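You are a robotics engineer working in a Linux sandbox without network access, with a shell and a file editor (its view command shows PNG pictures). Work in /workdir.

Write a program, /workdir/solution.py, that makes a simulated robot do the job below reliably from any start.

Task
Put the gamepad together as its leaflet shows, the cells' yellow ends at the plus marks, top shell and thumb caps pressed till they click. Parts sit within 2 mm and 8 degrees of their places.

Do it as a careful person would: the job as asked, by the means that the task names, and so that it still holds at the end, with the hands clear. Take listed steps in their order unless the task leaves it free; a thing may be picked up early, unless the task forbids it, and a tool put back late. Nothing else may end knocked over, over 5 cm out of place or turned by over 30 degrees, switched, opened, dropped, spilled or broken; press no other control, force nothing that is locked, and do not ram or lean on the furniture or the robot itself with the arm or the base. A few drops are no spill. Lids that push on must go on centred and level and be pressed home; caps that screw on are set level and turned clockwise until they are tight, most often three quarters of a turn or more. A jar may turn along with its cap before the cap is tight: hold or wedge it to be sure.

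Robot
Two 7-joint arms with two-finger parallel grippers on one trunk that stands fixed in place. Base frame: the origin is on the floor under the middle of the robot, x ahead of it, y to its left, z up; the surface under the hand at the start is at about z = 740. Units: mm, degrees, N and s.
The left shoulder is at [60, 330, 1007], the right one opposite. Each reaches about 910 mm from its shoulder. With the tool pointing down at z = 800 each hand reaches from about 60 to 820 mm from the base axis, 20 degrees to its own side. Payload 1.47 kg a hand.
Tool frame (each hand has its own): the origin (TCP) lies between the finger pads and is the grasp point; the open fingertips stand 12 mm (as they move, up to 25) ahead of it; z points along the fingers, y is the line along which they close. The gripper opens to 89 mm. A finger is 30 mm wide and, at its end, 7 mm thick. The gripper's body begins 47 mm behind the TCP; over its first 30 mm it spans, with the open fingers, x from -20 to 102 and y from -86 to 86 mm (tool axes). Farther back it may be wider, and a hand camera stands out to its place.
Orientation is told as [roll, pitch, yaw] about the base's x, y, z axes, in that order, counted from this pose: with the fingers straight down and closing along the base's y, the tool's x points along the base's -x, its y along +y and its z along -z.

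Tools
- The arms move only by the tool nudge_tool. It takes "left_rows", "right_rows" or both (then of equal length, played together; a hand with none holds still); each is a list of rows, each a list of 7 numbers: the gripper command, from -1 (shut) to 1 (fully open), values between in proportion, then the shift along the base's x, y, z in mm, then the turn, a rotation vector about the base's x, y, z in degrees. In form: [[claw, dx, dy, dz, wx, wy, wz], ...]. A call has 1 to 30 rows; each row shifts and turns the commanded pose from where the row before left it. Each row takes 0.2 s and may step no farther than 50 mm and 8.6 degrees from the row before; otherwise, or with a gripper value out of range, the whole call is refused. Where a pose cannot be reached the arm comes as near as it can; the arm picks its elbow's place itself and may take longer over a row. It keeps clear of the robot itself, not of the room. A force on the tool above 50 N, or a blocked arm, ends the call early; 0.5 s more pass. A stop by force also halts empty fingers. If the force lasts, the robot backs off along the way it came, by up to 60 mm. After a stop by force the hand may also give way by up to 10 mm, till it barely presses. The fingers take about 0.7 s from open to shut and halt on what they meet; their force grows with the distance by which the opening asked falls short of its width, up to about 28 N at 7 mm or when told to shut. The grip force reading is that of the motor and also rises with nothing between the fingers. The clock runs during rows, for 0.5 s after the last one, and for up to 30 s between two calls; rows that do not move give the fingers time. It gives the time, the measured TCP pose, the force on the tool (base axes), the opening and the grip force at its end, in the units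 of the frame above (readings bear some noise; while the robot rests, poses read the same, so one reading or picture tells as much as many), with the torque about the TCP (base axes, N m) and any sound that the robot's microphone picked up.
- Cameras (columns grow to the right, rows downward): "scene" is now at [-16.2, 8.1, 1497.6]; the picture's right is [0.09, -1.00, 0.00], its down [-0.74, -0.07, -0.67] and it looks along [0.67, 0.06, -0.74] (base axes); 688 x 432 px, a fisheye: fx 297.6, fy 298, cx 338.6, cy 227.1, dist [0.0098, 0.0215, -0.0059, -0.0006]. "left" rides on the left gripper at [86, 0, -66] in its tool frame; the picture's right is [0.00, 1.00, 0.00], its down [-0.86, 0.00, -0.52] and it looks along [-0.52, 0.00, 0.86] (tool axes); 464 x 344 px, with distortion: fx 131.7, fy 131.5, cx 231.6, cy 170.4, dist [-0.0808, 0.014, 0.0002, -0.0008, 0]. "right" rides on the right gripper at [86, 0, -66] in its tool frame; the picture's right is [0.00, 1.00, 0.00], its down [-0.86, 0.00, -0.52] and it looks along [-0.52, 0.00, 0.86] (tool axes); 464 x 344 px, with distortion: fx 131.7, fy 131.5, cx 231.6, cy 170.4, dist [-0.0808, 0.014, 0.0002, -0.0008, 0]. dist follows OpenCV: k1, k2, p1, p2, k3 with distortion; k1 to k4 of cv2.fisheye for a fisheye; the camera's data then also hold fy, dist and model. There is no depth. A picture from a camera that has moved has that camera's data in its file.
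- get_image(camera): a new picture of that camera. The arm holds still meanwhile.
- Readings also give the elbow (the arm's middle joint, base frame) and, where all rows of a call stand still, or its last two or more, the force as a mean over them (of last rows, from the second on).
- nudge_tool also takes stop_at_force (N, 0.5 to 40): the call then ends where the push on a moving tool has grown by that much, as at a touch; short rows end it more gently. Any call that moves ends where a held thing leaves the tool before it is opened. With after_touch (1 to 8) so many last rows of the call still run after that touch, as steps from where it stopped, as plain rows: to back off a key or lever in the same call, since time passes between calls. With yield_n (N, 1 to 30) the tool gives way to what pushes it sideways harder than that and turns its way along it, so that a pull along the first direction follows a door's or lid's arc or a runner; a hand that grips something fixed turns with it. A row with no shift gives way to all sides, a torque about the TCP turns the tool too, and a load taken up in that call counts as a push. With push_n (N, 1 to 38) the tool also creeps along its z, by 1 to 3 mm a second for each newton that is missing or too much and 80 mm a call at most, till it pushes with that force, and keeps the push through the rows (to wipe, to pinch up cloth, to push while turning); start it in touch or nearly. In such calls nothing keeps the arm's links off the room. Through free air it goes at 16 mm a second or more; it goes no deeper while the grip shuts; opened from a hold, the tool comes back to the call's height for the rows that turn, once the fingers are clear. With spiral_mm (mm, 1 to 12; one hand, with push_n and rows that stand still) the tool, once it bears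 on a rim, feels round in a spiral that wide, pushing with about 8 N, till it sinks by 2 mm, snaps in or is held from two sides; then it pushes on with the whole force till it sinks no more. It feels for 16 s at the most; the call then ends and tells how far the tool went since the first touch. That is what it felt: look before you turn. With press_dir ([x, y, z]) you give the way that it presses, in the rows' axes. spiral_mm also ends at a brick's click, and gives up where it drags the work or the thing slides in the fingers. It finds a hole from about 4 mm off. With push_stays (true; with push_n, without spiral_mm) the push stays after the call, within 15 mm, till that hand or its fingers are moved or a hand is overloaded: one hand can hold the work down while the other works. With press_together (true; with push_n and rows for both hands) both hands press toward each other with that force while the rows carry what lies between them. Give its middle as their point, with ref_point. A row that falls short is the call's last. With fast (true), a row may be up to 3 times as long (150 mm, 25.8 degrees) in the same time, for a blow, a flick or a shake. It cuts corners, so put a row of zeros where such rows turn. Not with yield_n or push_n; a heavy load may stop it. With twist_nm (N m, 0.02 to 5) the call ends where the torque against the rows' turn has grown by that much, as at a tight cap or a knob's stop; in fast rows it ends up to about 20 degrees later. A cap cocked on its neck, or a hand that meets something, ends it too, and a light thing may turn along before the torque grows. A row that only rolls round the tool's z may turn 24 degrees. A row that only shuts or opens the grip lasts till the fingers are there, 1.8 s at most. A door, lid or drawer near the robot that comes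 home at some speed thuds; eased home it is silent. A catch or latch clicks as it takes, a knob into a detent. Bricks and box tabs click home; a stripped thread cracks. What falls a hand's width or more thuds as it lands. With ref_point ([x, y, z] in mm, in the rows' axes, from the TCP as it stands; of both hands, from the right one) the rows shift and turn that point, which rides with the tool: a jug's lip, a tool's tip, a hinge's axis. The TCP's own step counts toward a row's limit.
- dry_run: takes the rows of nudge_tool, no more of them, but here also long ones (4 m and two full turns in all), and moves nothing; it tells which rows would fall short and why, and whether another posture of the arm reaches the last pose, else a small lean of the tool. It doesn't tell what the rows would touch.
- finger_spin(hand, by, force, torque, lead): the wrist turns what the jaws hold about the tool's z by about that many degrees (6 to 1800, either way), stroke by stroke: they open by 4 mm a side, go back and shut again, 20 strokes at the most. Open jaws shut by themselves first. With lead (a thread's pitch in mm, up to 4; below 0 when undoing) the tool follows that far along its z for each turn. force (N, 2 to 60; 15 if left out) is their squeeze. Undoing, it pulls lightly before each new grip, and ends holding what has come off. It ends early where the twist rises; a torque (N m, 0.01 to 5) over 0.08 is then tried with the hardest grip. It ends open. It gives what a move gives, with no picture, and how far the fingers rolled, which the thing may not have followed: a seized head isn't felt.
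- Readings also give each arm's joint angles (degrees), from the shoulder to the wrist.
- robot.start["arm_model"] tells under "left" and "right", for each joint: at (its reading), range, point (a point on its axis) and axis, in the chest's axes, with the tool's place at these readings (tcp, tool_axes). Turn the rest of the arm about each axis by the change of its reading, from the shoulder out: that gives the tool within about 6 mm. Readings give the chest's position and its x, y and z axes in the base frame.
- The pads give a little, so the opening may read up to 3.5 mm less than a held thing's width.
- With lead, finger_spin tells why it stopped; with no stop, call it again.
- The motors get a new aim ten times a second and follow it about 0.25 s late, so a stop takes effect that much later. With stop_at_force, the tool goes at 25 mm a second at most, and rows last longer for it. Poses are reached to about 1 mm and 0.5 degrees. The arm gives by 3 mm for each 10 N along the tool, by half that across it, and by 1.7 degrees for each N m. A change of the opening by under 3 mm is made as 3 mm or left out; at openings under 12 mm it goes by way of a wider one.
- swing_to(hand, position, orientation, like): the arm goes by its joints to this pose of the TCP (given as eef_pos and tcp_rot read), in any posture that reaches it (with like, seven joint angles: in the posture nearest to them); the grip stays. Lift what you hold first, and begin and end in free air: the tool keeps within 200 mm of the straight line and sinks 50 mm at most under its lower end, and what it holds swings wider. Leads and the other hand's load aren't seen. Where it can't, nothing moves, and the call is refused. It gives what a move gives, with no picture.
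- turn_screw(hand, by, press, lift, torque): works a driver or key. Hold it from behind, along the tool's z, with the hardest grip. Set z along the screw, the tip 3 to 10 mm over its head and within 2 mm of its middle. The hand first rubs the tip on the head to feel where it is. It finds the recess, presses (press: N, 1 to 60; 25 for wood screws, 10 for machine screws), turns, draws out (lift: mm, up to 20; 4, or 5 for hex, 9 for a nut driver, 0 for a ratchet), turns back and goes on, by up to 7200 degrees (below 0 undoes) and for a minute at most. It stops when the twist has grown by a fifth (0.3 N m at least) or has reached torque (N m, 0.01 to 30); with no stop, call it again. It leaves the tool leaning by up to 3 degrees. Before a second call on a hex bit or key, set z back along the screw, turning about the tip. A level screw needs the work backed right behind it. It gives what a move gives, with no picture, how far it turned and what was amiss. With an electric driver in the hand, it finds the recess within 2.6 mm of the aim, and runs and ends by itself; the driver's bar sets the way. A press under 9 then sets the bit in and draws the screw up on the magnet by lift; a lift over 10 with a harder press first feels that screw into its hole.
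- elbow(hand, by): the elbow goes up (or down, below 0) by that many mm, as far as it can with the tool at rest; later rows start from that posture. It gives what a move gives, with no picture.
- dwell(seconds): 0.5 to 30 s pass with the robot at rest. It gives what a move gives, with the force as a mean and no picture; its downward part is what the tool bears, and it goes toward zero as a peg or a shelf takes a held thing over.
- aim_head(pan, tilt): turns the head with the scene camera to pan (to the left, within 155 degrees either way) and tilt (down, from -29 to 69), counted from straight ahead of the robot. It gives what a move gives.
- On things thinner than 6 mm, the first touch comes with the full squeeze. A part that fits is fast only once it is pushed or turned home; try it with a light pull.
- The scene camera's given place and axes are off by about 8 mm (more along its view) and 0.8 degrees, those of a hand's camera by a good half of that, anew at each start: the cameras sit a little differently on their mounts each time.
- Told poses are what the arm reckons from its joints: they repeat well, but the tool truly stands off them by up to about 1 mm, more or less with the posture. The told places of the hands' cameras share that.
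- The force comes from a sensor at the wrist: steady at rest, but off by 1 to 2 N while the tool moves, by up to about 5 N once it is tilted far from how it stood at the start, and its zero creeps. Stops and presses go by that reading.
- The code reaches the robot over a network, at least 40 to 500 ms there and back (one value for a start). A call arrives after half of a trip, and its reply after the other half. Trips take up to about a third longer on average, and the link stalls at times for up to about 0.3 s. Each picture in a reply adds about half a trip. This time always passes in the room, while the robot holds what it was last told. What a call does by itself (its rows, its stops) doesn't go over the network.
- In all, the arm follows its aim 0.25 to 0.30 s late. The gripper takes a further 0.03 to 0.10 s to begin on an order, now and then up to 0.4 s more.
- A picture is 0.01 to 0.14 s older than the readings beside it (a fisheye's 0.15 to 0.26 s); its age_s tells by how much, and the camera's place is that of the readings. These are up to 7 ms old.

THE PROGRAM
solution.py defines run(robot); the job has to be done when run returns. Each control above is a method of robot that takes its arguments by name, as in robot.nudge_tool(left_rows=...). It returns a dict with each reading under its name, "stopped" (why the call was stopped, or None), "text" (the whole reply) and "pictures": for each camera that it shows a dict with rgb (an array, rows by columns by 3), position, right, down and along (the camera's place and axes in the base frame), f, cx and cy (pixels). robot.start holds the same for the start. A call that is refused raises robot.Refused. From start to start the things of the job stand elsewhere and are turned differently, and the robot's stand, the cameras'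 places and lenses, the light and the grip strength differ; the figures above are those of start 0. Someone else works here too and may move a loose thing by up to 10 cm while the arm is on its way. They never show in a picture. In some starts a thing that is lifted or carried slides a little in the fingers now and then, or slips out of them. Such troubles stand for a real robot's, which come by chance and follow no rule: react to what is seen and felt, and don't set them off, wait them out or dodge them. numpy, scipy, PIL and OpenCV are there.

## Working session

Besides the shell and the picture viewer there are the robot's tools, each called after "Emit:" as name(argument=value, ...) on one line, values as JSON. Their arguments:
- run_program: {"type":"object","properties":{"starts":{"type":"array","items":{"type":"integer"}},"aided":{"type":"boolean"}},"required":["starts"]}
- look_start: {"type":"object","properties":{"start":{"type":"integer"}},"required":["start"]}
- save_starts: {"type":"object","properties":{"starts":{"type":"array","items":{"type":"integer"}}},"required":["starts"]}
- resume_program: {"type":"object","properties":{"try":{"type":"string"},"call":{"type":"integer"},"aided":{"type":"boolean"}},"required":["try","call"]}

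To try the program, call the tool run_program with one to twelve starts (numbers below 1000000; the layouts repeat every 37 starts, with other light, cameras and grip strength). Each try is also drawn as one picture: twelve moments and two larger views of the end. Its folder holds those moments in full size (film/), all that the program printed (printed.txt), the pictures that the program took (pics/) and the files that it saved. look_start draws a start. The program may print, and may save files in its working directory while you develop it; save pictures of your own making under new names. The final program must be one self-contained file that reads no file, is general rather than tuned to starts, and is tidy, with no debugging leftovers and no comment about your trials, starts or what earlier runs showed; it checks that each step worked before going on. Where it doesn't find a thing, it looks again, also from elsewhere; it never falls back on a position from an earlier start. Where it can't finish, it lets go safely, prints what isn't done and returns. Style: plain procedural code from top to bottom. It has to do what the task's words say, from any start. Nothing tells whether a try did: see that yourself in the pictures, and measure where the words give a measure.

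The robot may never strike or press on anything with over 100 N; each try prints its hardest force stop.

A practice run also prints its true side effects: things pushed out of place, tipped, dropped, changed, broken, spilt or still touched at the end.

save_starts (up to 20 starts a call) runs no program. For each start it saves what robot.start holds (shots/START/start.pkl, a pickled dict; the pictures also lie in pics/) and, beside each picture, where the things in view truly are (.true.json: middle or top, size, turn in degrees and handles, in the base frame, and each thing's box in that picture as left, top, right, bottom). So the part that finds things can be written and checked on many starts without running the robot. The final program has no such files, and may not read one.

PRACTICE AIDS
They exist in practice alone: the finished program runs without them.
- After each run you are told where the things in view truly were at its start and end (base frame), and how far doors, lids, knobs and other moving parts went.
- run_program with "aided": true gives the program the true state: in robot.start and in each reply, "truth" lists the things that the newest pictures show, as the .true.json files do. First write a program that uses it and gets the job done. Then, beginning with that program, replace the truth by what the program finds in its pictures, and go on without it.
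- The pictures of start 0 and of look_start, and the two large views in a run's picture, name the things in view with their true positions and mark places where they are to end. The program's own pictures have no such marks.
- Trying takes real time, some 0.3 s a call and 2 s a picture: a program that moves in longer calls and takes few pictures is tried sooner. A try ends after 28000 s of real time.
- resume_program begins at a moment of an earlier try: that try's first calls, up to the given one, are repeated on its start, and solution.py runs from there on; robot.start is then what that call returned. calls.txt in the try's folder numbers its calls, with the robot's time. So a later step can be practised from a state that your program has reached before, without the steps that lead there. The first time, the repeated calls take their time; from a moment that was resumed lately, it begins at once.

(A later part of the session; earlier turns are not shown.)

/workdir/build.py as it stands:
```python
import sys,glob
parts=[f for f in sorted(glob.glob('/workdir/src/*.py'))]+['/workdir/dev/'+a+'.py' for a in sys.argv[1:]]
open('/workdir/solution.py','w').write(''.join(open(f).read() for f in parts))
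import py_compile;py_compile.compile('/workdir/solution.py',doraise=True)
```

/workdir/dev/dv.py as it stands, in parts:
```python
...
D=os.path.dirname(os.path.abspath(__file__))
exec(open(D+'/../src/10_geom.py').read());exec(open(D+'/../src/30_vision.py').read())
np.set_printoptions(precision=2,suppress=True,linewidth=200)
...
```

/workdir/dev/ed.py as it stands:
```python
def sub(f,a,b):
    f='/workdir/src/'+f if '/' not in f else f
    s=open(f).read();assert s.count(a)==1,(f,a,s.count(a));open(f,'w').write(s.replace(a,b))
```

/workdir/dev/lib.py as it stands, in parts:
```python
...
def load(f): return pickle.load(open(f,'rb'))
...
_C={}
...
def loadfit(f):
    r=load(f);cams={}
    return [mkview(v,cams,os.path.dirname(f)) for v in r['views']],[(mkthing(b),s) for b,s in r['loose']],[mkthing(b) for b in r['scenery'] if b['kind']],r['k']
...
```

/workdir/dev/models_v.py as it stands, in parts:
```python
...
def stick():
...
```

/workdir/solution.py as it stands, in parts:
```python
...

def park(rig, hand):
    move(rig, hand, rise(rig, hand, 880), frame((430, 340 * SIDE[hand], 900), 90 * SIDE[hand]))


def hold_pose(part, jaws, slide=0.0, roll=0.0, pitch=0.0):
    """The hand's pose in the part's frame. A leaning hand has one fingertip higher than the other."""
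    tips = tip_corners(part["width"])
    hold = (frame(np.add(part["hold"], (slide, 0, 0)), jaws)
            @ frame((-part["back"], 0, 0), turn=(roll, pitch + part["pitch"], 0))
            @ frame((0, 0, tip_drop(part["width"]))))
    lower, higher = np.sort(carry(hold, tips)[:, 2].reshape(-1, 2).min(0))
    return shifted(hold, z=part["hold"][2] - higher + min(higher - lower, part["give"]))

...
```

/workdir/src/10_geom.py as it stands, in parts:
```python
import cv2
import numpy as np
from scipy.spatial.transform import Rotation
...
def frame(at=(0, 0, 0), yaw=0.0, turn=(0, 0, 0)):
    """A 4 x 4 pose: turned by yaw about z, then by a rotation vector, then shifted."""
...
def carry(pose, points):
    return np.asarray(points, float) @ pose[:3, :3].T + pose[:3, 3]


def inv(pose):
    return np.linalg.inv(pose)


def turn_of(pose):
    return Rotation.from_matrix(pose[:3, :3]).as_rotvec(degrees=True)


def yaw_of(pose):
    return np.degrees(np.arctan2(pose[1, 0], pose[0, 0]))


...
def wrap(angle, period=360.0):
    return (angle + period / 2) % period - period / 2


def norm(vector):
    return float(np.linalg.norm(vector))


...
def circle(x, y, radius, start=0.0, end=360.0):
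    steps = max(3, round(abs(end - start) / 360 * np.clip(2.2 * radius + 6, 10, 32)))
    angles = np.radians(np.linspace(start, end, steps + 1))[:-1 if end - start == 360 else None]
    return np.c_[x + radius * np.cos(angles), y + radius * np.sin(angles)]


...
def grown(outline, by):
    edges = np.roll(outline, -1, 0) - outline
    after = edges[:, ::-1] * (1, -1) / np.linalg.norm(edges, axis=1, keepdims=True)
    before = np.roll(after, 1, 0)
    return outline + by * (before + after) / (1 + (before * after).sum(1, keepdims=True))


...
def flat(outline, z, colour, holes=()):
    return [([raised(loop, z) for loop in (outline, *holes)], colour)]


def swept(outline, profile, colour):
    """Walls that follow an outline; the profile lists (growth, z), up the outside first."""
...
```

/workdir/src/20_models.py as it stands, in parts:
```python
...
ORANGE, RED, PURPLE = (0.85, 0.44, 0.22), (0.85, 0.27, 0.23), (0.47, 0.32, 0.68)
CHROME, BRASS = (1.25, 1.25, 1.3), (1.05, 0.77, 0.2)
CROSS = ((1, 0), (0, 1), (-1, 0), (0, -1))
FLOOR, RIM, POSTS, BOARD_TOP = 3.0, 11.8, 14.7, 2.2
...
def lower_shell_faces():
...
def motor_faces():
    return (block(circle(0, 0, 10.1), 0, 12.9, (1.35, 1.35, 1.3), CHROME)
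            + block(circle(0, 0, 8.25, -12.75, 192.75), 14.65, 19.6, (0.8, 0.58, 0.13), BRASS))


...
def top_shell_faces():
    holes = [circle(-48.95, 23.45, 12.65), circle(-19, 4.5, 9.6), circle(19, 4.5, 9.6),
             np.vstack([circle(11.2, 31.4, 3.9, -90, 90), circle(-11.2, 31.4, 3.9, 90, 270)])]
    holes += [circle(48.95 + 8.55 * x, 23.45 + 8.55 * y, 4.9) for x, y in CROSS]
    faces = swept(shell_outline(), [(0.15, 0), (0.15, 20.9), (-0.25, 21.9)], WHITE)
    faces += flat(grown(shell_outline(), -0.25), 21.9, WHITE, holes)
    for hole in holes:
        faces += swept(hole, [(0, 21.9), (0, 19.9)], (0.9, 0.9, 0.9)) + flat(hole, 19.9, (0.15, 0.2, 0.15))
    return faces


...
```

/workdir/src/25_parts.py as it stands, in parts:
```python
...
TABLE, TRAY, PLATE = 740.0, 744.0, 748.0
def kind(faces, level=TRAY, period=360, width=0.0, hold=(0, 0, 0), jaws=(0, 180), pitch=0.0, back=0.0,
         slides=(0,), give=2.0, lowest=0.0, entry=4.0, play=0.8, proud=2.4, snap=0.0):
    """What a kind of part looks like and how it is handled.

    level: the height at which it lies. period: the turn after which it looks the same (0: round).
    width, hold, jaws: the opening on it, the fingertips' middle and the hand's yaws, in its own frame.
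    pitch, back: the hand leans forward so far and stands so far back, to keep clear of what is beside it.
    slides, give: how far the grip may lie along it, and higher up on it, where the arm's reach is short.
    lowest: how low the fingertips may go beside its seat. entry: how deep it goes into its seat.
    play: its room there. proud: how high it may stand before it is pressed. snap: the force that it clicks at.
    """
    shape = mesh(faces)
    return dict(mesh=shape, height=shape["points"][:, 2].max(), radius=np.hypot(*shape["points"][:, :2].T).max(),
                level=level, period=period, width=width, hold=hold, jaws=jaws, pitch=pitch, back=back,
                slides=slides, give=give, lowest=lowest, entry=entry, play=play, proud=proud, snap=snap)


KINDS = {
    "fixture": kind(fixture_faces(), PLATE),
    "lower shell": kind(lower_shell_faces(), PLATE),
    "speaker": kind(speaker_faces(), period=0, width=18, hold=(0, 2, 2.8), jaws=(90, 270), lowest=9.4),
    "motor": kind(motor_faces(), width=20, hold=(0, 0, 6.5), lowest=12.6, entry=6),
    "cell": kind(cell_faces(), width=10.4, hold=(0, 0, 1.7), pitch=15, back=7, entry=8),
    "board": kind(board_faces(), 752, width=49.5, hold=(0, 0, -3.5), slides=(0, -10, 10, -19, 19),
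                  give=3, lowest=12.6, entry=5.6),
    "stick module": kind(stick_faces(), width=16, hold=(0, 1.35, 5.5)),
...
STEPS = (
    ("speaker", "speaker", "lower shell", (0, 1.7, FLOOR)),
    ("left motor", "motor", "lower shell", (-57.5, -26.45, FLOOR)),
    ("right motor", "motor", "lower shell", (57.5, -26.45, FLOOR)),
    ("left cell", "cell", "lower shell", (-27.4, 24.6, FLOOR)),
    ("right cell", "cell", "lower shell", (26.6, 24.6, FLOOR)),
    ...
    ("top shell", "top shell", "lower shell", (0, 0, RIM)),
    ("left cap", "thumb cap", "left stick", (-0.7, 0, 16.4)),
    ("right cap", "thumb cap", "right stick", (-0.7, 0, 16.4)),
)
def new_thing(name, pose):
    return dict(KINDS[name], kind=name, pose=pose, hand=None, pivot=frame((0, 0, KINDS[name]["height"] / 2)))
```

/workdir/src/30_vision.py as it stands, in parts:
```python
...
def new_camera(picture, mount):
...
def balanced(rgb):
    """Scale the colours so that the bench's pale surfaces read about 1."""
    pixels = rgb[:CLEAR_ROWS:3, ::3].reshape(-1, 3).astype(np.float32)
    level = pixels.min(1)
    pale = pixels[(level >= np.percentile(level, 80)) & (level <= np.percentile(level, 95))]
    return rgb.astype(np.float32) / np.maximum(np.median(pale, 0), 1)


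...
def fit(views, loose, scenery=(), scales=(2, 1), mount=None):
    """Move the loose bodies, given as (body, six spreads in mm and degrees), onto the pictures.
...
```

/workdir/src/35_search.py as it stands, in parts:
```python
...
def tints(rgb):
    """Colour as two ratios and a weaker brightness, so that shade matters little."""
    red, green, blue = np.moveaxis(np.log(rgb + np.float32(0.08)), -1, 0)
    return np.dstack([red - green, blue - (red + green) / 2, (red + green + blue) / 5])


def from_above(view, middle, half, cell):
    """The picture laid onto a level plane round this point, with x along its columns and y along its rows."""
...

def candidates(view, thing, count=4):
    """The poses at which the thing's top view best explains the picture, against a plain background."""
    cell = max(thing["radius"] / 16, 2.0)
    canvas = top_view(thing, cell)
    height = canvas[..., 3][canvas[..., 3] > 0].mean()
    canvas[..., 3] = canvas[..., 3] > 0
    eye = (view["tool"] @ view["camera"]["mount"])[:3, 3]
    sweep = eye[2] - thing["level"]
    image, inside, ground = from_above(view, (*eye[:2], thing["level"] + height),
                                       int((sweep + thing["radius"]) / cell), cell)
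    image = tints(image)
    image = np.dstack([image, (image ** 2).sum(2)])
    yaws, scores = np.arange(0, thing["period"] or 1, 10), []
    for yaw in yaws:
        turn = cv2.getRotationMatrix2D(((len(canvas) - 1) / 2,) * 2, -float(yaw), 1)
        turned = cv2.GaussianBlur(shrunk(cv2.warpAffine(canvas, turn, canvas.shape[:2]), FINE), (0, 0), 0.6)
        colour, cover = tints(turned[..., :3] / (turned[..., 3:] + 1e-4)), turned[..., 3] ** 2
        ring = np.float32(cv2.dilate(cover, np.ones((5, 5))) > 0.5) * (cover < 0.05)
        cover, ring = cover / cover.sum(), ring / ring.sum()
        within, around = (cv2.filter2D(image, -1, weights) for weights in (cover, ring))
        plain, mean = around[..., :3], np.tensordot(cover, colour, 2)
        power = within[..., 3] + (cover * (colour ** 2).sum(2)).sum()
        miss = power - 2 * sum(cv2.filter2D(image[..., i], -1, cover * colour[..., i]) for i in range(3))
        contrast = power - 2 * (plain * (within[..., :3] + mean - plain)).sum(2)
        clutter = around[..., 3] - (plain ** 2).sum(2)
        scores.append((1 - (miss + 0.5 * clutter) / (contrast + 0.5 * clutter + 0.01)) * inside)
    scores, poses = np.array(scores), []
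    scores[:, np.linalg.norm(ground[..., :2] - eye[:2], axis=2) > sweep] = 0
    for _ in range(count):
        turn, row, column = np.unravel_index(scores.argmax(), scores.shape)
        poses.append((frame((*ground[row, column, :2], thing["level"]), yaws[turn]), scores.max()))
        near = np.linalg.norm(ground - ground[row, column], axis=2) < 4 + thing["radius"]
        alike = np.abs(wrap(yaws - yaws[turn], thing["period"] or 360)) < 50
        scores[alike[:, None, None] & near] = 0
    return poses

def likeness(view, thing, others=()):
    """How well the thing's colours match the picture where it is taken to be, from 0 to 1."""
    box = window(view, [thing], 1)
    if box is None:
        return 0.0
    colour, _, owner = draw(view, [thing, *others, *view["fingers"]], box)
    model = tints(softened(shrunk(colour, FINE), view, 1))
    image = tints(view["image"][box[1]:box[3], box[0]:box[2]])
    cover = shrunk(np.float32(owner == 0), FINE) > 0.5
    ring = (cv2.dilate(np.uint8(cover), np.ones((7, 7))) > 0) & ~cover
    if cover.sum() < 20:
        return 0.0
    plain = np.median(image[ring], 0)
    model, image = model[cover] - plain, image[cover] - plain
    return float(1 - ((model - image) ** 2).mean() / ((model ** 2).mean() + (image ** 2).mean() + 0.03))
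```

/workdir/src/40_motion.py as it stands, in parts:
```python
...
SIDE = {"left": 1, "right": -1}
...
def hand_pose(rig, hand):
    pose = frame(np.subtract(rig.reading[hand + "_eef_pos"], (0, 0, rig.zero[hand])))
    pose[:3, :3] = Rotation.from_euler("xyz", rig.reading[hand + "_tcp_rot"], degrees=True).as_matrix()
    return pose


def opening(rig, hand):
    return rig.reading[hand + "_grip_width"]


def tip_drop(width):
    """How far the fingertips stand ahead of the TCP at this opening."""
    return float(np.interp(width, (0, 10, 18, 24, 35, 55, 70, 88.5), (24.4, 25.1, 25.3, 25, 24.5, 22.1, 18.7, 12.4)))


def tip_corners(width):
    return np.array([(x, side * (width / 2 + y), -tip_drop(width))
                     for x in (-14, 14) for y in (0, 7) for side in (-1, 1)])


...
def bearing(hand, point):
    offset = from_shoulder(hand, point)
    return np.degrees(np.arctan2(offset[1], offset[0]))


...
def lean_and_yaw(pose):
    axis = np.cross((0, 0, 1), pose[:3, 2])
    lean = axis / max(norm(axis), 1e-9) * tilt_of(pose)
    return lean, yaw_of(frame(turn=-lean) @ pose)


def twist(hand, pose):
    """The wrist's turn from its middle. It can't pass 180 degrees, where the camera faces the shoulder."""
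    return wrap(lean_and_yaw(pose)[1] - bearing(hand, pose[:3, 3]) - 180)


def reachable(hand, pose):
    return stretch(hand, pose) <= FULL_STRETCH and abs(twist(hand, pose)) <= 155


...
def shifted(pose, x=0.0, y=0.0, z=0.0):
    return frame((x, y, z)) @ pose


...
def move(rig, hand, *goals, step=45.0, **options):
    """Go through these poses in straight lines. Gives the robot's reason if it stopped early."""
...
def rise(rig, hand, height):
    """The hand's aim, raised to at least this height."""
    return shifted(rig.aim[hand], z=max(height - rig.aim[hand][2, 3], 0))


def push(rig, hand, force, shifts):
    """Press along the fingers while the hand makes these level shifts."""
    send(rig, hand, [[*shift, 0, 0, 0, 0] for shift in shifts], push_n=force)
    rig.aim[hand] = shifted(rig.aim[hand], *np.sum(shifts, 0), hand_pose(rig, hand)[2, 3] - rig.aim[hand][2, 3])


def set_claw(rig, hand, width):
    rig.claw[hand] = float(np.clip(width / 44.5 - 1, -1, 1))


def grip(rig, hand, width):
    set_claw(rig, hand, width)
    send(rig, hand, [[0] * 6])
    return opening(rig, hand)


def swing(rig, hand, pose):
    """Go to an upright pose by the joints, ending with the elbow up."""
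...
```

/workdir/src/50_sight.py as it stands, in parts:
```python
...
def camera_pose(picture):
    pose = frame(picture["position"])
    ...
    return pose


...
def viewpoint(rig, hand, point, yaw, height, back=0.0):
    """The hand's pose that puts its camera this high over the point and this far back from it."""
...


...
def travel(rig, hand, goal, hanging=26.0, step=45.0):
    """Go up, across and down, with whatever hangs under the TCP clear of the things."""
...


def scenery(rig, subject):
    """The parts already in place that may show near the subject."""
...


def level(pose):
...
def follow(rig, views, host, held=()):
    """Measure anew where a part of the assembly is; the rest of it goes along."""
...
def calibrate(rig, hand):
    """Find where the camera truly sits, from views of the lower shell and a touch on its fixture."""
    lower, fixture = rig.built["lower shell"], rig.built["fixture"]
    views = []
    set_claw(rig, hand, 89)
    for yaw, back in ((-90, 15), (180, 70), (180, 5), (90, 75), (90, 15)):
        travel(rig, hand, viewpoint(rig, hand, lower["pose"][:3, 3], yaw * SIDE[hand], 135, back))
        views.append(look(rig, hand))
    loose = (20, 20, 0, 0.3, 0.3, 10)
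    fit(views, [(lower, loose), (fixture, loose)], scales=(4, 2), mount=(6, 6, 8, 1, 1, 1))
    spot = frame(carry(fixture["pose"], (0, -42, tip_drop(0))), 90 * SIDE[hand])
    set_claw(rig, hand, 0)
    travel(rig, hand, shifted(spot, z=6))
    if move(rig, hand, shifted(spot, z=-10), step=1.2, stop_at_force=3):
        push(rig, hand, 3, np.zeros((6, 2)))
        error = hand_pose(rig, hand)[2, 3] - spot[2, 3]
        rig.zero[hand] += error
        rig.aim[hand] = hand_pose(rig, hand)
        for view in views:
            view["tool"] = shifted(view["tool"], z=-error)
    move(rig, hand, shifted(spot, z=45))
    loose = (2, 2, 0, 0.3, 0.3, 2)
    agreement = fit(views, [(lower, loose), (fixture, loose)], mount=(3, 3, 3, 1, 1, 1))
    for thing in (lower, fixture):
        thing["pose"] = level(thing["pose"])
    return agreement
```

```bash
cd /workdir/dev && export OMP_NUM_THREADS=1 OPENBLAS_NUM_THREADS=1 && python3 - <<'E'
from ed import sub
sub('10_geom.py','import cv2\n','''"""Puts the gamepad together.

The hand cameras find each part by matching a drawn model of it to the picture. The part is lowered
into its seat by touch, looked at, and felt or pressed home with the shut fingertips.
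"""
from types import SimpleNamespace

import cv2
''')
sub('20_models.py','circle(0, 0, 8.25, -12.75, 192.75)','circle(0, 0, 8.25, -10.25, 195.25)')
sub('20_models.py','''        faces += swept(hole, [(0, 21.9), (0, 19.9)], (0.9, 0.9, 0.9)) + flat(hole, 19.9, (0.15, 0.2, 0.15))
''','''        faces += swept(hole, [(0, 21.9), (0, 19.9)], (0.9, 0.9, 0.9))
        faces += flat(grown(hole, 9), 12, SHADE) if hole in holes[:2] else flat(hole, 19.9, SHADE)
'''.replace('hole in holes[:2]','number < 2'))
sub('20_models.py','    for hole in holes:\n','    for number, hole in enumerate(holes):\n')
sub('20_models.py','[circle(-48.95, 23.45, 12.65), circle(-19, 4.5, 9.6), circle(19, 4.5, 9.6),','[circle(-19, 4.5, 9.6), circle(19, 4.5, 9.6), circle(-48.95, 23.45, 12.65),')
sub('20_models.py','CHROME, BRASS = (1.25, 1.25, 1.3), (1.05, 0.77, 0.2)','CHROME, BRASS, SHADE = (1.25, 1.25, 1.3), (1.05, 0.77, 0.2), (0.15, 0.2, 0.15)')
sub('25_parts.py','proud=2.4, snap=0.0):','proud=2.4, snap=0.0, least=0.42):')
sub('25_parts.py','''the force that it clicks at.
''','''the force that it clicks at.
    least: the lowest score at which it counts as recognised; shiny things score less.
''')
sub('25_parts.py','proud=proud, snap=snap)','proud=proud, snap=snap, least=least)')
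sub('25_parts.py','kind(lower_shell_faces(), PLATE)','kind(lower_shell_faces(), PLATE, least=0.3)')
sub('25_parts.py','hold=(0, 2, 2.8)','hold=(0, 2, 1.2)')
sub('25_parts.py','lowest=12.6, entry=6)','lowest=12.6, entry=6, least=0.25)')
sub('25_parts.py','lowest=12.6, entry=5.6)','lowest=12.6, entry=5.6, least=0.15)')
sub('25_parts.py','"left stick", (-0.7, 0, 16.4)','"left stick", (-1.0, 0, 16.4)')
sub('25_parts.py','"right stick", (-0.7, 0, 16.4)','"right stick", (-1.0, 0, 16.4)')
sub('35_search.py','''def candidates(view, thing, count=4):
    """The poses at which the thing's top view best explains the picture, against a plain background."""''','''def candidates(view, thing, level, allowed):
    """Scores and poses at which the thing's top view explains the picture better than a plain ground."""''')
sub('35_search.py','sweep = eye[2] - thing["level"]','sweep = eye[2] - level')
sub('35_search.py','''from_above(view, (*eye[:2], thing["level"] + height),
                                       int((sweep + thing["radius"]) / cell), cell)''','''from_above(view, (*eye[:2], level + height), int((sweep + thing["radius"]) / cell), cell)''')
s=open('/workdir/src/35_search.py').read()
a=s.index('    scores, poses = np.array(scores), []');b=s.index('def likeness')
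s=s[:a]+'''    scores = np.array(scores) * allowed(ground) * (np.linalg.norm(ground[..., :2] - eye[:2], axis=2) < sweep)
    found = []
    while len(found) < 8 and scores.max() > 0.35:
        turn, row, column = np.unravel_index(scores.argmax(), scores.shape)
        found.append((scores.max(), frame((*ground[row, column, :2], level), yaws[turn])))
        near = np.linalg.norm(ground - ground[row, column], axis=2) < 4 + thing["radius"]
        alike = np.abs(wrap(yaws - yaws[turn], thing["period"] or 360)) < 50
        scores[:, near] *= 0.95 * ~alike[:, None]
    return found


'''+s[b:]+'''def judge(views, thing, spreads, others=(), scales=(2, 1)):
    """Fit the thing to the pictures and score it by its edges and, in the last picture, by its colours."""
    spreads = (*spreads[:5], spreads[5] * bool(thing["period"]))
    agreement = fit(views, [(thing, spreads)], others, scales)
    thing["score"] = agreement * max(likeness(views[-1], thing, others), 0) ** 2
    return thing["score"] / thing["least"]


def search(views, kind, level, allowed):
    """The likeliest thing of this kind in these pictures, or None if nothing comes near."""
    found = [(score, new_thing(kind, pose), view) for view in views
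             for score, pose in candidates(view, KINDS[kind], level, allowed)]
    found = sorted(found, key=lambda one: -one[0])[:6 + 2 * len(views)]
    scales = (4, 2, 1) if KINDS[kind]["radius"] > 40 else (2, 1)
    things = [thing for _, thing, view in found if judge([view], thing, (6, 6, 0, 0, 0, 12), (), scales) > 0.6]
    return max(things, key=lambda thing: thing["score"], default=None)


'''
open('/workdir/src/35_search.py','w').write(s)
E
cat > tp.py <<'E'
from lib import *
import lib
for run in sorted(glob.glob('/workdir/runs/020*')+glob.glob('/workdir/runs/011*')):
    lib._C.clear();V,L,S,k=loadfit(run+'/fit004.pkl');fit(V,L,S,**k);ls=L[0][0]['pose'];o=[]
    for x in (-27,27):
        for e in(1,-1):
            o.append(np.mean([-tints(from_above(v,carry(ls,(x+e*18.9,37,FLOOR)),2,1.0)[0])[...,1].mean() for v in V]))
    print(run[-8:],np.round(o,2),end='')
    # stick through hole in the last picture
    st=sorted(glob.glob(run+'/state*.pkl'));out=[]
    if st:
      for f in sorted(glob.glob(run+'/fit*.pkl')):
        r=load(f);b,sp=r['loose'][0]
        if b['kind']=='top shell' and not b['hand'] and len(r['views'])==2 and sp[2]==1: g=f
      V,L,S,k=loadfit(g);top=L[0][0];tt=[t for t in V[1]['truth'] if t['name']=='top shell'][0];top['pose'][2,3]=tt['foot_top_z'][0]
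      fit(V[1:],[(top,(2,2,0,0,0,2))],S)
      for x in(-19,19):
        s=new_thing('stick module',top['pose']@frame((x,4.35,0)));s['pose'][2,3]=748+16.9;p0=s['pose'].copy()
        a=fit(V[1:],[(s,(1,1,0,0,0,0))],[top],scales=(1,));t=min([t for t in V[1]['truth'] if 'stick m' in t['name']]or[dict(centre=[0,0,0])],key=lambda t:norm(t['centre'][:2]-p0[:2,3]))
        out+=[round(a,2),(s['pose'][:2,3]-p0[:2,3]).round(1),(t['centre'][:2]-p0[:2,3]).round(1)]
    print(*out)
E
python3 tp.py
```

```text
_start10 [ 0.13 -0.11  0.14 -0.11]
1_start2 [ 0.15 -0.1   0.16 -0.11]
_start21 [ 0.14 -0.11  0.15 -0.12]
1_start7 [ 0.15 -0.11  0.16 -0.12]
_start13 [ 0.14 -0.1   0.17 -0.1 ]0.71 [-1.2  0.2] [-0.7 -0.6] 0.64 [-0.1  0.4] [0.  0.4]
_start17 [ 0.13 -0.11  0.15 -0.12]0.68 [-0.4  0.5] [ 0.2 -0.3] 0.7 [-0.2  0.1] [ 0.1 -0.3]
_start21 [ 0.14 -0.11  0.15 -0.12]0.75 [0.2 0.4] [0.6 0.2] 0.68 [-0.4  0.4] [-1.1  0.2]
_start25 [ 0.15 -0.11  0.18 -0.11]0.73 [-0.1 -0.3] [-0. -0.] 0.73 [-0.7 -0.3] [-0.4 -0. ]
_start30 [ 0.13 -0.11  0.15 -0.12]0.72 [-0.3  0.3] [ 0.1 -0.1] 0.67 [ 0.5 -0.1] [ 1.2 -0.1]
0_start4 [ 0.14 -0.11  0.15 -0.11]0.72 [-0.3  0.3] [ 0.1 -0.1] 0.67 [ 0.5 -0.1] [ 1.2 -0.1]
```

```bash
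cd /workdir && cat > src/60_find.py <<'E'


# ---------------------------------------------------------------- finding the parts

SURVEY = [(640, side * y, TABLE) for side in (-1, 1) for y in (220, 90, -40)]
BENCH = [(x, side * y, TRAY) for side in (1, -1) for x in (500, 700) for y in (310, 180, 50)]


def nearer_hand(point):
    return "left" if point[1] > 0 else "right"


def look_down(rig, hand, point, height, back=20.0):
    take_turn(rig, hand)
    set_claw(rig, hand, 89)
    travel(rig, hand, viewpoint(rig, hand, point, 90 * SIDE[hand], height, back))
    return look(rig, hand)


def may_lie_at(rig, kind, points):
    """Loose parts lie round the fixture, and not where one of their kind is built in."""
    allowed = np.ones(points.shape[:-1], bool)
    for thing in rig.built.values():
        across, along, _ = np.moveaxis(carry(inv(thing["pose"]), points), -1, 0)
        if thing["kind"] == "fixture":
            allowed &= (abs(across) < 345) & (along > -220) & (along < 280)
        if thing["kind"] == kind:
            allowed &= np.hypot(across, along) > thing["radius"] + 4
    return allowed


def locate(rig, kind, near=None):
    """Find a loose thing: near this point or where the survey shows it, else round about, else anywhere.

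    Gives the thing and a fresh view from straight above it, or (None, None).
    """
    def seen(views, height):
        return search(views, kind, height, lambda points: may_lie_at(rig, kind, points))

    close = 125 + KINDS[kind]["radius"] / 3
    if near is None:
        guess = seen(rig.survey, KINDS[kind]["level"])
        near = guess["pose"][:3, 3] if guess else (620, 0, TRAY)
    around = [(near[0] + x, near[1] + y, TRAY) for x, y in ((0, 0), (0, 110), (0, -110), (-110, 0), (110, 0))]
    bench = sorted(BENCH, key=lambda spot: spot[1] * near[1] < 0)
    for spot, height in [(near, close)] + [(spot, 190) for spot in around + bench]:
        for _ in range(3):
            view = look_down(rig, nearer_hand(spot), spot, height)
            thing = seen([view], spot[2])
            if thing is None:
                break
            if height == close and norm(thing["pose"][:3, 3] - spot) < 25:
                if thing["score"] >= thing["least"]:
                    return thing, view
                break
            spot, height = thing["pose"][:3, 3], close
    return None, None


def plus_end(views, shell, place):
    """The turn that brings the yellow end of a cell at this place to its gold plus mark."""
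    blueness = [np.mean([tints(from_above(view, carry(shell["pose"], (place[0] + end, 37, FLOOR)), 2, 1.0)[0])[..., 1]
                         for view in views]) for end in (18.9, -18.9)]
    return 180 * int(np.argmin(blueness))


def set_up(rig):
    """Survey the bench, find the lower shell and calibrate both hands on it. Gives the views of it."""
    for hand in SIDE:
        swing(rig, hand, frame((430, 340 * SIDE[hand], 920), 90 * SIDE[hand]))
    rig.survey = [look_down(rig, "right" if number < 3 else "left", spot, 215, 0)
                  for number, spot in enumerate(SURVEY)]
    for _ in range(2):
        rig.built.clear()
        shell, _ = locate(rig, "lower shell")
        if shell is None:
            break
        rig.built.update({"lower shell": shell, "fixture": new_thing("fixture", shell["pose"].copy())})
        if calibrate(rig, "right"):
            views = calibrate(rig, "left")
            if views:
                return views
    rig.built.clear()
    return None
E
cat > src/70_job.py <<'E'


# ---------------------------------------------------------------- taking and placing a part

def hold_pose(part, jaws, slide=0.0, roll=0.0, pitch=0.0):
    """The hand's pose in the part's frame. A leaning hand has one fingertip higher than the other."""
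    tips = tip_corners(part["width"])
    hold = (frame(np.add(part["hold"], (slide, 0, 0)), jaws)
            @ frame((-part["back"], 0, 0), turn=(roll, pitch + part["pitch"], 0))
            @ frame((0, 0, tip_drop(part["width"]))))
    lower, higher = np.sort(carry(hold, tips)[:, 2].reshape(-1, 2).min(0))
    return shifted(hold, z=part["hold"][2] - higher + min(higher - lower, part["give"]))


def plan_grasp(hand, part, seat):
    """The least leaning hold that the arm reaches, where the part lies and at its seat."""
    lying, tips = level(part["pose"]), tip_corners(part["width"])
    spins = range(0, 360, part["period"] or 360)
    turns = sorted(((spin, jaws) for spin in spins for jaws in part["jaws"]), key=lambda turn: sum(
        twist(hand, pose @ hold_pose(part, turn[1])) ** 2 for pose in (lying @ frame(yaw=turn[0]), seat)))
    leans = sorted(((slide, roll, pitch) for slide in part["slides"] for roll in range(-14, 15)
                    for pitch in range(-24, 25, 4)), key=lambda lean: np.abs(lean) @ (0.1, 1, 0.3))
    for lean in leans:
        for spin, jaws in turns[:2]:
            hold = hold_pose(part, jaws, *lean)
            grasp = lying @ frame(yaw=spin) @ hold
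            if (carry(grasp, tips)[:, 2].min() > TABLE + 0.5 and reachable(hand, grasp)
                    and reachable(hand, shifted(seat @ hold, z=20))):
                part["pose"] = part["pose"] @ frame(yaw=spin)
                return hold
    return None


def holding(rig, hand, part):
    return abs(opening(rig, hand) - part["width"]) < 4 + part["width"] / 20


def tips_height(pose, part):
    return carry(pose, tip_corners(part["width"]))[:, 2].min()


def measure(rig, views, part):
    """Fit a lying part to two views, which tell its height too. Tells whether both show it."""
    judge(views, part, (3, 3, 4, 0, 0, 8))
    ground = min((TABLE, TRAY, part["level"]), key=lambda z: abs(part["pose"][2, 3] - 0.4 - z))
    if abs(part["pose"][2, 3] - 0.4 - ground) < 2.5:
        part["pose"][2, 3] = ground
    judge(views, part, (2, 2, 0.2, 0, 0, 8), scales=(1,))
    return all(judge([view], dict(part), (0.5, 0.5, 0, 0, 0, 0), scales=(1,)) > 0.6 for view in views)


def pick(rig, part, view, seat):
    """Look at the part once more from where the hand comes down, and lift it. Tells whether it is held."""
    hand = view["hand"]
    if not part["period"]:
        part["pose"] = frame(part["pose"][:3, 3], yaw_of(seat))
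    hold = plan_grasp(hand, part, seat)
    if hold is None:
        return False
    grasp = level(part["pose"]) @ hold
    set_claw(rig, hand, part["width"] * 1.1 + 9)
    travel(rig, hand, shifted(grasp, z=part["pose"][2, 3] + part["height"] + 10 - tips_height(grasp, part)))
    if not measure(rig, [view, look(rig, hand)], part):
        return False
    grasp, top = level(part["pose"]) @ hold, part["pose"][2, 3] + part["height"]
    move(rig, hand, shifted(grasp, z=top + 4 - tips_height(grasp, part)), step=6, stop_at_force=5)
    if move(rig, hand, grasp, step=4, stop_at_force=5) and tips_height(hand_pose(rig, hand), part) > top - 5:
        return False
    grip(rig, hand, 0)
    if not holding(rig, hand, part):
        return False
    part["pose"], part["hand"] = inv(hand_pose(rig, hand)) @ part["pose"], hand
    part["pose"][1, 3] = inv(hold)[1, 3]
    part["pivot"] = inv(part["pose"]) @ frame((0, 0, 3 - tip_drop(part["width"])))
    move(rig, hand, shifted(grasp, z=12), step=6)
    return holding(rig, hand, part)


def carry_over(rig, hand, part, pose, height):
    """Bring the held part to this height over this pose. Tells whether it is still held."""
    hanging = -min(carry(part["pose"], part["mesh"]["points"])[:, 2].min(), -26)
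    travel(rig, hand, shifted(pose @ inv(part["pose"]), z=height), hanging + 3, 22)
    return holding(rig, hand, part)


def release(rig, hand, part):
    """Open the fingers a little and draw them out upward."""
    if part["hand"]:
        part["pose"], part["hand"] = hand_pose(rig, hand) @ part["pose"], None
        part["pivot"] = frame((0, 0, part["height"] / 2))
    grip(rig, hand, opening(rig, hand) + 5)
    move(rig, hand, shifted(rig.aim[hand], z=28), step=10)


def put_down(rig, hand, part, pose):
    if carry_over(rig, hand, part, pose, 10):
        move(rig, hand, shifted(rig.aim[hand], z=-12), step=1, stop_at_force=3)


def next_offset(missed, play):
    """The likeliest place of the seat, given the offsets at which the part didn't go in."""
    spots = np.mgrid[-4:4:33j, -4:4:33j].reshape(2, -1).T * play
    chance = np.exp(-(spots ** 2).sum(1) / (5 * play ** 2))
    for miss in missed:
        chance *= 1 - 0.9 * np.exp(-((spots - miss) ** 2).sum(1) / play ** 2)
    return spots[chance.argmax()]


def insert(rig, hand, part, host, place):
    """Lower the part into its seat. Where it bears on a rim instead, lift it and try a little aside."""
    for doubt in (1, 3):
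        if not carry_over(rig, hand, part, host["pose"] @ place, part["entry"] + 8):
            return False
        views = [look(rig, hand)]
        follow(rig, views, rig.built.get("top shell", host), [part])
        judge(views, part, doubt * np.array([0.4, 0.3, 0.7, 1, 1.5, 2]), scenery(rig, part))
        target, missed = host["pose"] @ place @ inv(part["pose"]), []
        tips = tips_height(inv(host["pose"]) @ target, part)
        above, lowest = part["entry"], max(part["lowest"] - tips, -1.5) if part["lowest"] else -1.5
        for _ in range(round(7 / part["play"])):
            aside = shifted(target, *next_offset(missed, part["play"]))
            start = max(above, lowest) + 2.5
            move(rig, hand, rise(rig, hand, target[2, 3] + start), shifted(aside, z=start), step=4)
            move(rig, hand, shifted(aside, z=lowest), step=0.7 + above / 25, stop_at_force=3)
            *miss, above = hand_pose(rig, hand)[:3, 3] - target[:3, 3]
            note("   TOUCH", np.round(miss, 1), round(above, 1), round(lowest, 1))
            if not holding(rig, hand, part):
                return False
            if above < max(part["proud"], lowest + 1):
                return True
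            missed.append(miss)
    return False


def inspect(rig, hand, part, seat):
    """Look at the part from two sides. Tells whether it lies at its seat."""
    views = [look(rig, hand)]
    yaw = lean_and_yaw(rig.aim[hand])[1]
    travel(rig, hand, viewpoint(rig, hand, seat[:3, 3], yaw, 125 + part["radius"] / 3, 10))
    views.append(look(rig, hand))
    part["pose"] = seat.copy()
    there = judge(views, part, (2, 2, 1, 2, 2, 4), scenery(rig, part)) > 0.6
    error = inv(seat) @ part["pose"]
    return there and norm(carry(error, part["pivot"][:3, 3])[:2]) < 4.5 and abs(yaw_of(error)) < 7


def press_home(rig, hand, part, seat):
    """Feel with the shut fingertips whether the part is down, and press it down if it isn't.

    The arm yields outward under load, so each push leans inward. Strokes to the sides free a caught edge.
    """
    spot = frame(carry(seat, (*part["hold"][:2], part["height"] + tip_drop(0))), 90 * SIDE[hand])
    force = part["snap"] or 5
    set_claw(rig, hand, 0)
    travel(rig, hand, shifted(spot, z=8))
    if not move(rig, hand, shifted(spot, z=-4), step=0.9, stop_at_force=3):
        return False
    outward = np.radians(bearing(hand, spot[:3, 3]))
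    for turn in (None, 180, 90, 270, 0, 135, 225, 45, 315):
        note("   PROBE", round(hand_pose(rig, hand)[2, 3] - spot[2, 3], 1))
        if rig.clicked if part["snap"] else hand_pose(rig, hand)[2, 3] - spot[2, 3] < 1.4:
            return True
        lean = -0.13 * force * np.array([np.cos(outward), np.sin(outward)])
        stroke = np.zeros(2) if turn is None else (1.2 + force / 10) * np.array(
            [np.cos(outward + np.radians(turn)), np.sin(outward + np.radians(turn))])
        push(rig, hand, force, [lean / 5] * 5 + [stroke / 4] * 4 + [-stroke / 4] * 2)
        move(rig, hand, shifted(spot, z=hand_pose(rig, hand)[2, 3] - spot[2, 3] + 3), step=2)
        move(rig, hand, shifted(spot, z=-4), step=0.9, stop_at_force=3)
    return rig.clicked and bool(part["snap"])


def measure_stick(rig, stick):
    """See through the top shell's hole where the stick stands in its socket."""
    hand, middle = rig.working, carry(stick["pose"], (0, 0, stick["height"]))
    views = [look_down(rig, hand, middle, 100, back) for back in (0, 25)]
    follow(rig, views, rig.built["top shell"])
    fit(views, [(stick, (0.7, 0.7, 0, 0, 0, 0))], scenery(rig, stick), scales=(1,))


def put_in(rig, kind, host, place):
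    """Fetch a part of this kind and seat it, anew if need be. Gives the part, or None."""
    near, home, rig.clicked = None, None, False
    for _ in range(6):
        if host["kind"] == "stick module":
            measure_stick(rig, host)
        part, view = locate(rig, kind, near)
        if part is None:
            break
        hand, lying = view["hand"], part["pose"]
        lifted = pick(rig, part, view, host["pose"] @ place)
        if part["hand"] and home is None:
            home = level(shifted(hand_pose(rig, hand) @ part["pose"], z=-12))
        seated = lifted and insert(rig, hand, part, host, place)
        note("   SEATED", lifted, seated, hand)
        if lifted and not seated and holding(rig, hand, part):
            put_down(rig, hand, part, home)
        release(rig, hand, part)
        seat = host["pose"] @ place
        if seated and inspect(rig, hand, part, seat) and press_home(rig, hand, part, seat):
            move(rig, hand, shifted(rig.aim[hand], z=15), step=8)
            part["pose"] = seat
            return part
        near = seat[:3, 3] if seated else (*part["pose"][:2, 3], lying[2, 3])
    return None


# ---------------------------------------------------------------- the job

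def new_rig(robot):
    """All that the program knows: the last reading, each hand's aim, claw and camera, and what is built."""
    rig = SimpleNamespace(robot=robot, reading=robot.start, aim={}, camera={}, built={}, survey=[], working=None,
                          claw=dict.fromkeys(SIDE, 1.0), zero=dict.fromkeys(SIDE, 0.0), clicked=False)
    for hand in SIDE:
        picture = robot.start["pictures"][hand]
        rig.aim[hand] = hand_pose(rig, hand)
        rig.camera[hand] = new_camera(picture, inv(rig.aim[hand]) @ camera_pose(picture))
    return rig


def run(robot):
    rig = new_rig(robot)
    views = set_up(rig)
    for name, kind, host, place in STEPS if views else ():
        yaw = plus_end(views, rig.built[host], place) if kind == "cell" else 0
        part = put_in(rig, kind, rig.built[host], frame(place, yaw))
        if part is None:
            break
        rig.built[name] = part
    park(rig, rig.working)
    missing = [name for name, *_ in STEPS if name not in rig.built]
    print("Not put in: " + ", ".join(missing) if missing else "The gamepad is together.")
E
cd dev && python3 - <<'E'
from ed import sub
s=open('/workdir/src/40_motion.py').read()
s+='''

def park(rig, hand):
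    move(rig, hand, rise(rig, hand, 880), frame((430, 340 * SIDE[hand], 900), 90 * SIDE[hand]))


def take_turn(rig, hand):
    """Let this hand work, with the other one out of its way."""
    if rig.working not in (hand, None):
        park(rig, rig.working)
    rig.working = hand
'''
open('/workdir/src/40_motion.py','w').write(s)
sub('50_sight.py','''a touch on its fixture."""
    lower, fixture = rig.built["lower shell"], rig.built["fixture"]
    views = []
''','''a touch on its fixture.

    Gives the views, or None if they don't agree.
    """
    lower, fixture = rig.built["lower shell"], rig.built["fixture"]
    views = []
    take_turn(rig, hand)
''')
sub('50_sight.py','''    fit(views, [(lower, loose), (fixture, loose)], scales=(4, 2), mount=(6, 6, 8, 1, 1, 1))
''','''    mount = rig.camera[hand]["mount"]
    if fit(views, [(lower, loose), (fixture, loose)], scales=(4, 2), mount=(6, 6, 8, 1, 1, 1)) < 0.5:
        rig.camera[hand]["mount"] = mount
        return None
''')
sub('50_sight.py','''    agreement = fit(views, [(lower, loose), (fixture, loose)], mount''','''    fit(views, [(lower, loose), (fixture, loose)], mount''')
sub('50_sight.py','''        thing["pose"] = level(thing["pose"])
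    return agreement''','''        thing["pose"] = level(thing["pose"])
    return views''')
E
grep -h -E "fit00[1-4]" ../runs/020*/log.txt | awk '{printf "%s:%s ", $1,$2}'; echo
cat > hooks.py <<'E'


# ================= dev hooks
import pickle, time as _time
np.set_printoptions(precision=2, suppress=True, linewidth=200)
_N=[0];_T0=_time.time();_LOG=open('log.txt','w');_QUIET=[0]
def note(*a): print(*a,file=_LOG,flush=True)
def P(pose): return f"[{pose[0,3]:.1f} {pose[1,3]:.1f} {pose[2,3]:.1f} | {lean_and_yaw(pose)[0][0]:.1f} {lean_and_yaw(pose)[0][1]:.1f} {lean_and_yaw(pose)[1]:.1f}]"
def _pv(v): return dict(hand=v['hand'],pic=v['n'],tool=v['tool'],mount=v['camera']['mount'].copy(),width=v['width'])
_fit=fit
def fit(views,loose,scenery=(),scales=(2,1),mount=None):
    k=dict(scales=scales,mount=mount)
    if _QUIET[0]: return _fit(views,loose,scenery,**k)
    b0=[b['pose'].copy() for b,_ in loose]
    pk=lambda b:dict(kind=b.get('kind'),pose=b['pose'].copy(),hand=b['hand'],pivot=b['pivot'].copy())
    rec=dict(views=[_pv(v) for v in views],loose=[(pk(b),s) for b,s in loose],scenery=[pk(b) for b in scenery],k=k)
    a=_fit(views,loose,scenery,**k);_N[0]+=1
    pickle.dump(rec,open(f'fit{_N[0]:03d}.pkl','wb'))
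    note(f"   fit{_N[0]:03d} {a:.2f}",*[f"{b.get('kind')}{' held' if b['hand'] else ''} {P(b['pose'])} d{np.r_[(inv(p@b['pivot'])@b['pose']@b['pivot'])[:3,3],turn_of(inv(p@b['pivot'])@b['pose']@b['pivot'])].round(1).tolist()}" for (b,_),p in zip(loose,b0)])
    return a
_judge=judge
def judge(views,thing,*a,**k):
    r=_judge(views,thing,*a,**k)
    if not _QUIET[0]: note(f'      JUDGE {r:.2f}')
    return r
_search=search
def search(views,kind,level,allowed):
    _QUIET[0]=1;t=_search(views,kind,level,allowed);_QUIET[0]=0
    note('   SEARCH',kind,[v['n'] for v in views],*([P(t['pose']),round(t['score']/t['least'],2)] if t else ['none']));return t
_look=look
def look(rig,hand):
    v=_look(rig,hand);v['n']=_CALLS[0];v['width']=opening(rig,hand);v['truth']=_LAST.get('truth')
    pickle.dump(dict(pic=_LAST['pic'],truth=v['truth'],view=_pv(v)),open(f'pic{_CALLS[0]:03d}.pkl','wb'));return v
_order=order;_LAST={};_CALLS=[0]
def order(rig,control,**k):
    r=_order(rig,control,**k);_CALLS[0]+=1
    if control=='get_image':
        _LAST['pic']=r['pictures'][k['camera']];_LAST['truth']=r.get('truth');return r
    h='left' if 'left_rows' in k or k.get('hand')=='left' else 'right'
    opt={a:b for a,b in k.items() if 'rows' not in a};heard=[l for l in r.get('text','').split('\n') if l.startswith('heard')]
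    rows=k.get(h+'_rows',[])
    if (opt and control=='nudge_tool') or r.get('stopped') or heard or (len(rows)==1 and not any(rows[0][1:])):
        note(f"  c{_CALLS[0]} {P(hand_pose(rig,h))} F{r[h+'_wrist_force']} w{opening(rig,h)}",opt or '',*heard,(r.get('stopped') or '').replace('the force on the tool changed by as much as was asked; the commanded pose now lies on the row\'s line, as far along as the tool got','touch')[:200])
    return r
def dump(rig):
    pickle.dump(dict(claw=rig.claw,aim=rig.aim,zero=rig.zero,working=rig.working,survey=[_pv(v) for v in rig.survey],mount={h:c['mount'] for h,c in rig.camera.items()},built={n:(b['kind'],b['pose']) for n,b in rig.built.items()}),open(f'state{_CALLS[0]:03d}.pkl','wb'))
_put_in=put_in
def put_in(rig,kind,host,place):
    name=[n for n,*_ in STEPS if n not in rig.built][0]
    note('STEP',name,'call',_CALLS[0],'t',rig.reading['time_s'],'real',round(_time.time()-_T0));dump(rig)
    r=_put_in(rig,kind,host,place)
    if r is None: note('FAILED',name)
    return r
E
cat > res.py <<'E'
def restore(robot,run,call):
    import glob
    run=glob.glob(f'/workdir/runs/{run}*')[0]
    s=pickle.load(open(f'{run}/state{call:03d}.pkl','rb'));_CALLS[0]=call
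    rig=SimpleNamespace(robot=robot,reading=robot.start,claw=s['claw'],camera={},built={},aim=s['aim'],zero=s['zero'],working=s['working'],clicked=False,survey=[])
    for v in s['survey']:
        p=pickle.load(open(f"{run}/pic{v['pic']:03d}.pkl",'rb'))['pic'];h=v['hand']
        if h not in rig.camera: rig.camera[h]=new_camera(p,s['mount'][h])
        rig.survey.append(dict(hand=h,image=balanced(p['rgb']),tool=v['tool'],camera=rig.camera[h],fingers=[],n=v['pic'],width=v['width']))
    for n,(k,pose) in s['built'].items(): rig.built[n]=new_thing(k,pose)
    return rig
def go_on(rig,count=99):
    for name,kind,host,place in [s for s in STEPS if s[0] not in rig.built][:count]:
        part=put_in(rig,kind,rig.built[host],frame(place))
        if part is None: break
        rig.built[name]=part
    look_down(rig,rig.working,rig.built['lower shell']['pose'][:3,3],170)
E
cd .. && python3 build.py hooks
```

```text
fit001:0.83 fit002:0.81 fit003:0.83 fit004:0.82 fit001:0.85 fit002:0.83 fit003:0.84 fit004:0.82 fit001:0.84 fit002:0.81 fit003:0.85 fit004:0.80 fit001:0.84 fit002:0.83 fit003:0.81 fit004:0.80 fit001:0.84 fit002:0.83 fit003:0.84 fit004:0.82 fit001:0.84 fit002:0.80 fit003:0.82 fit004:0.81 
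```

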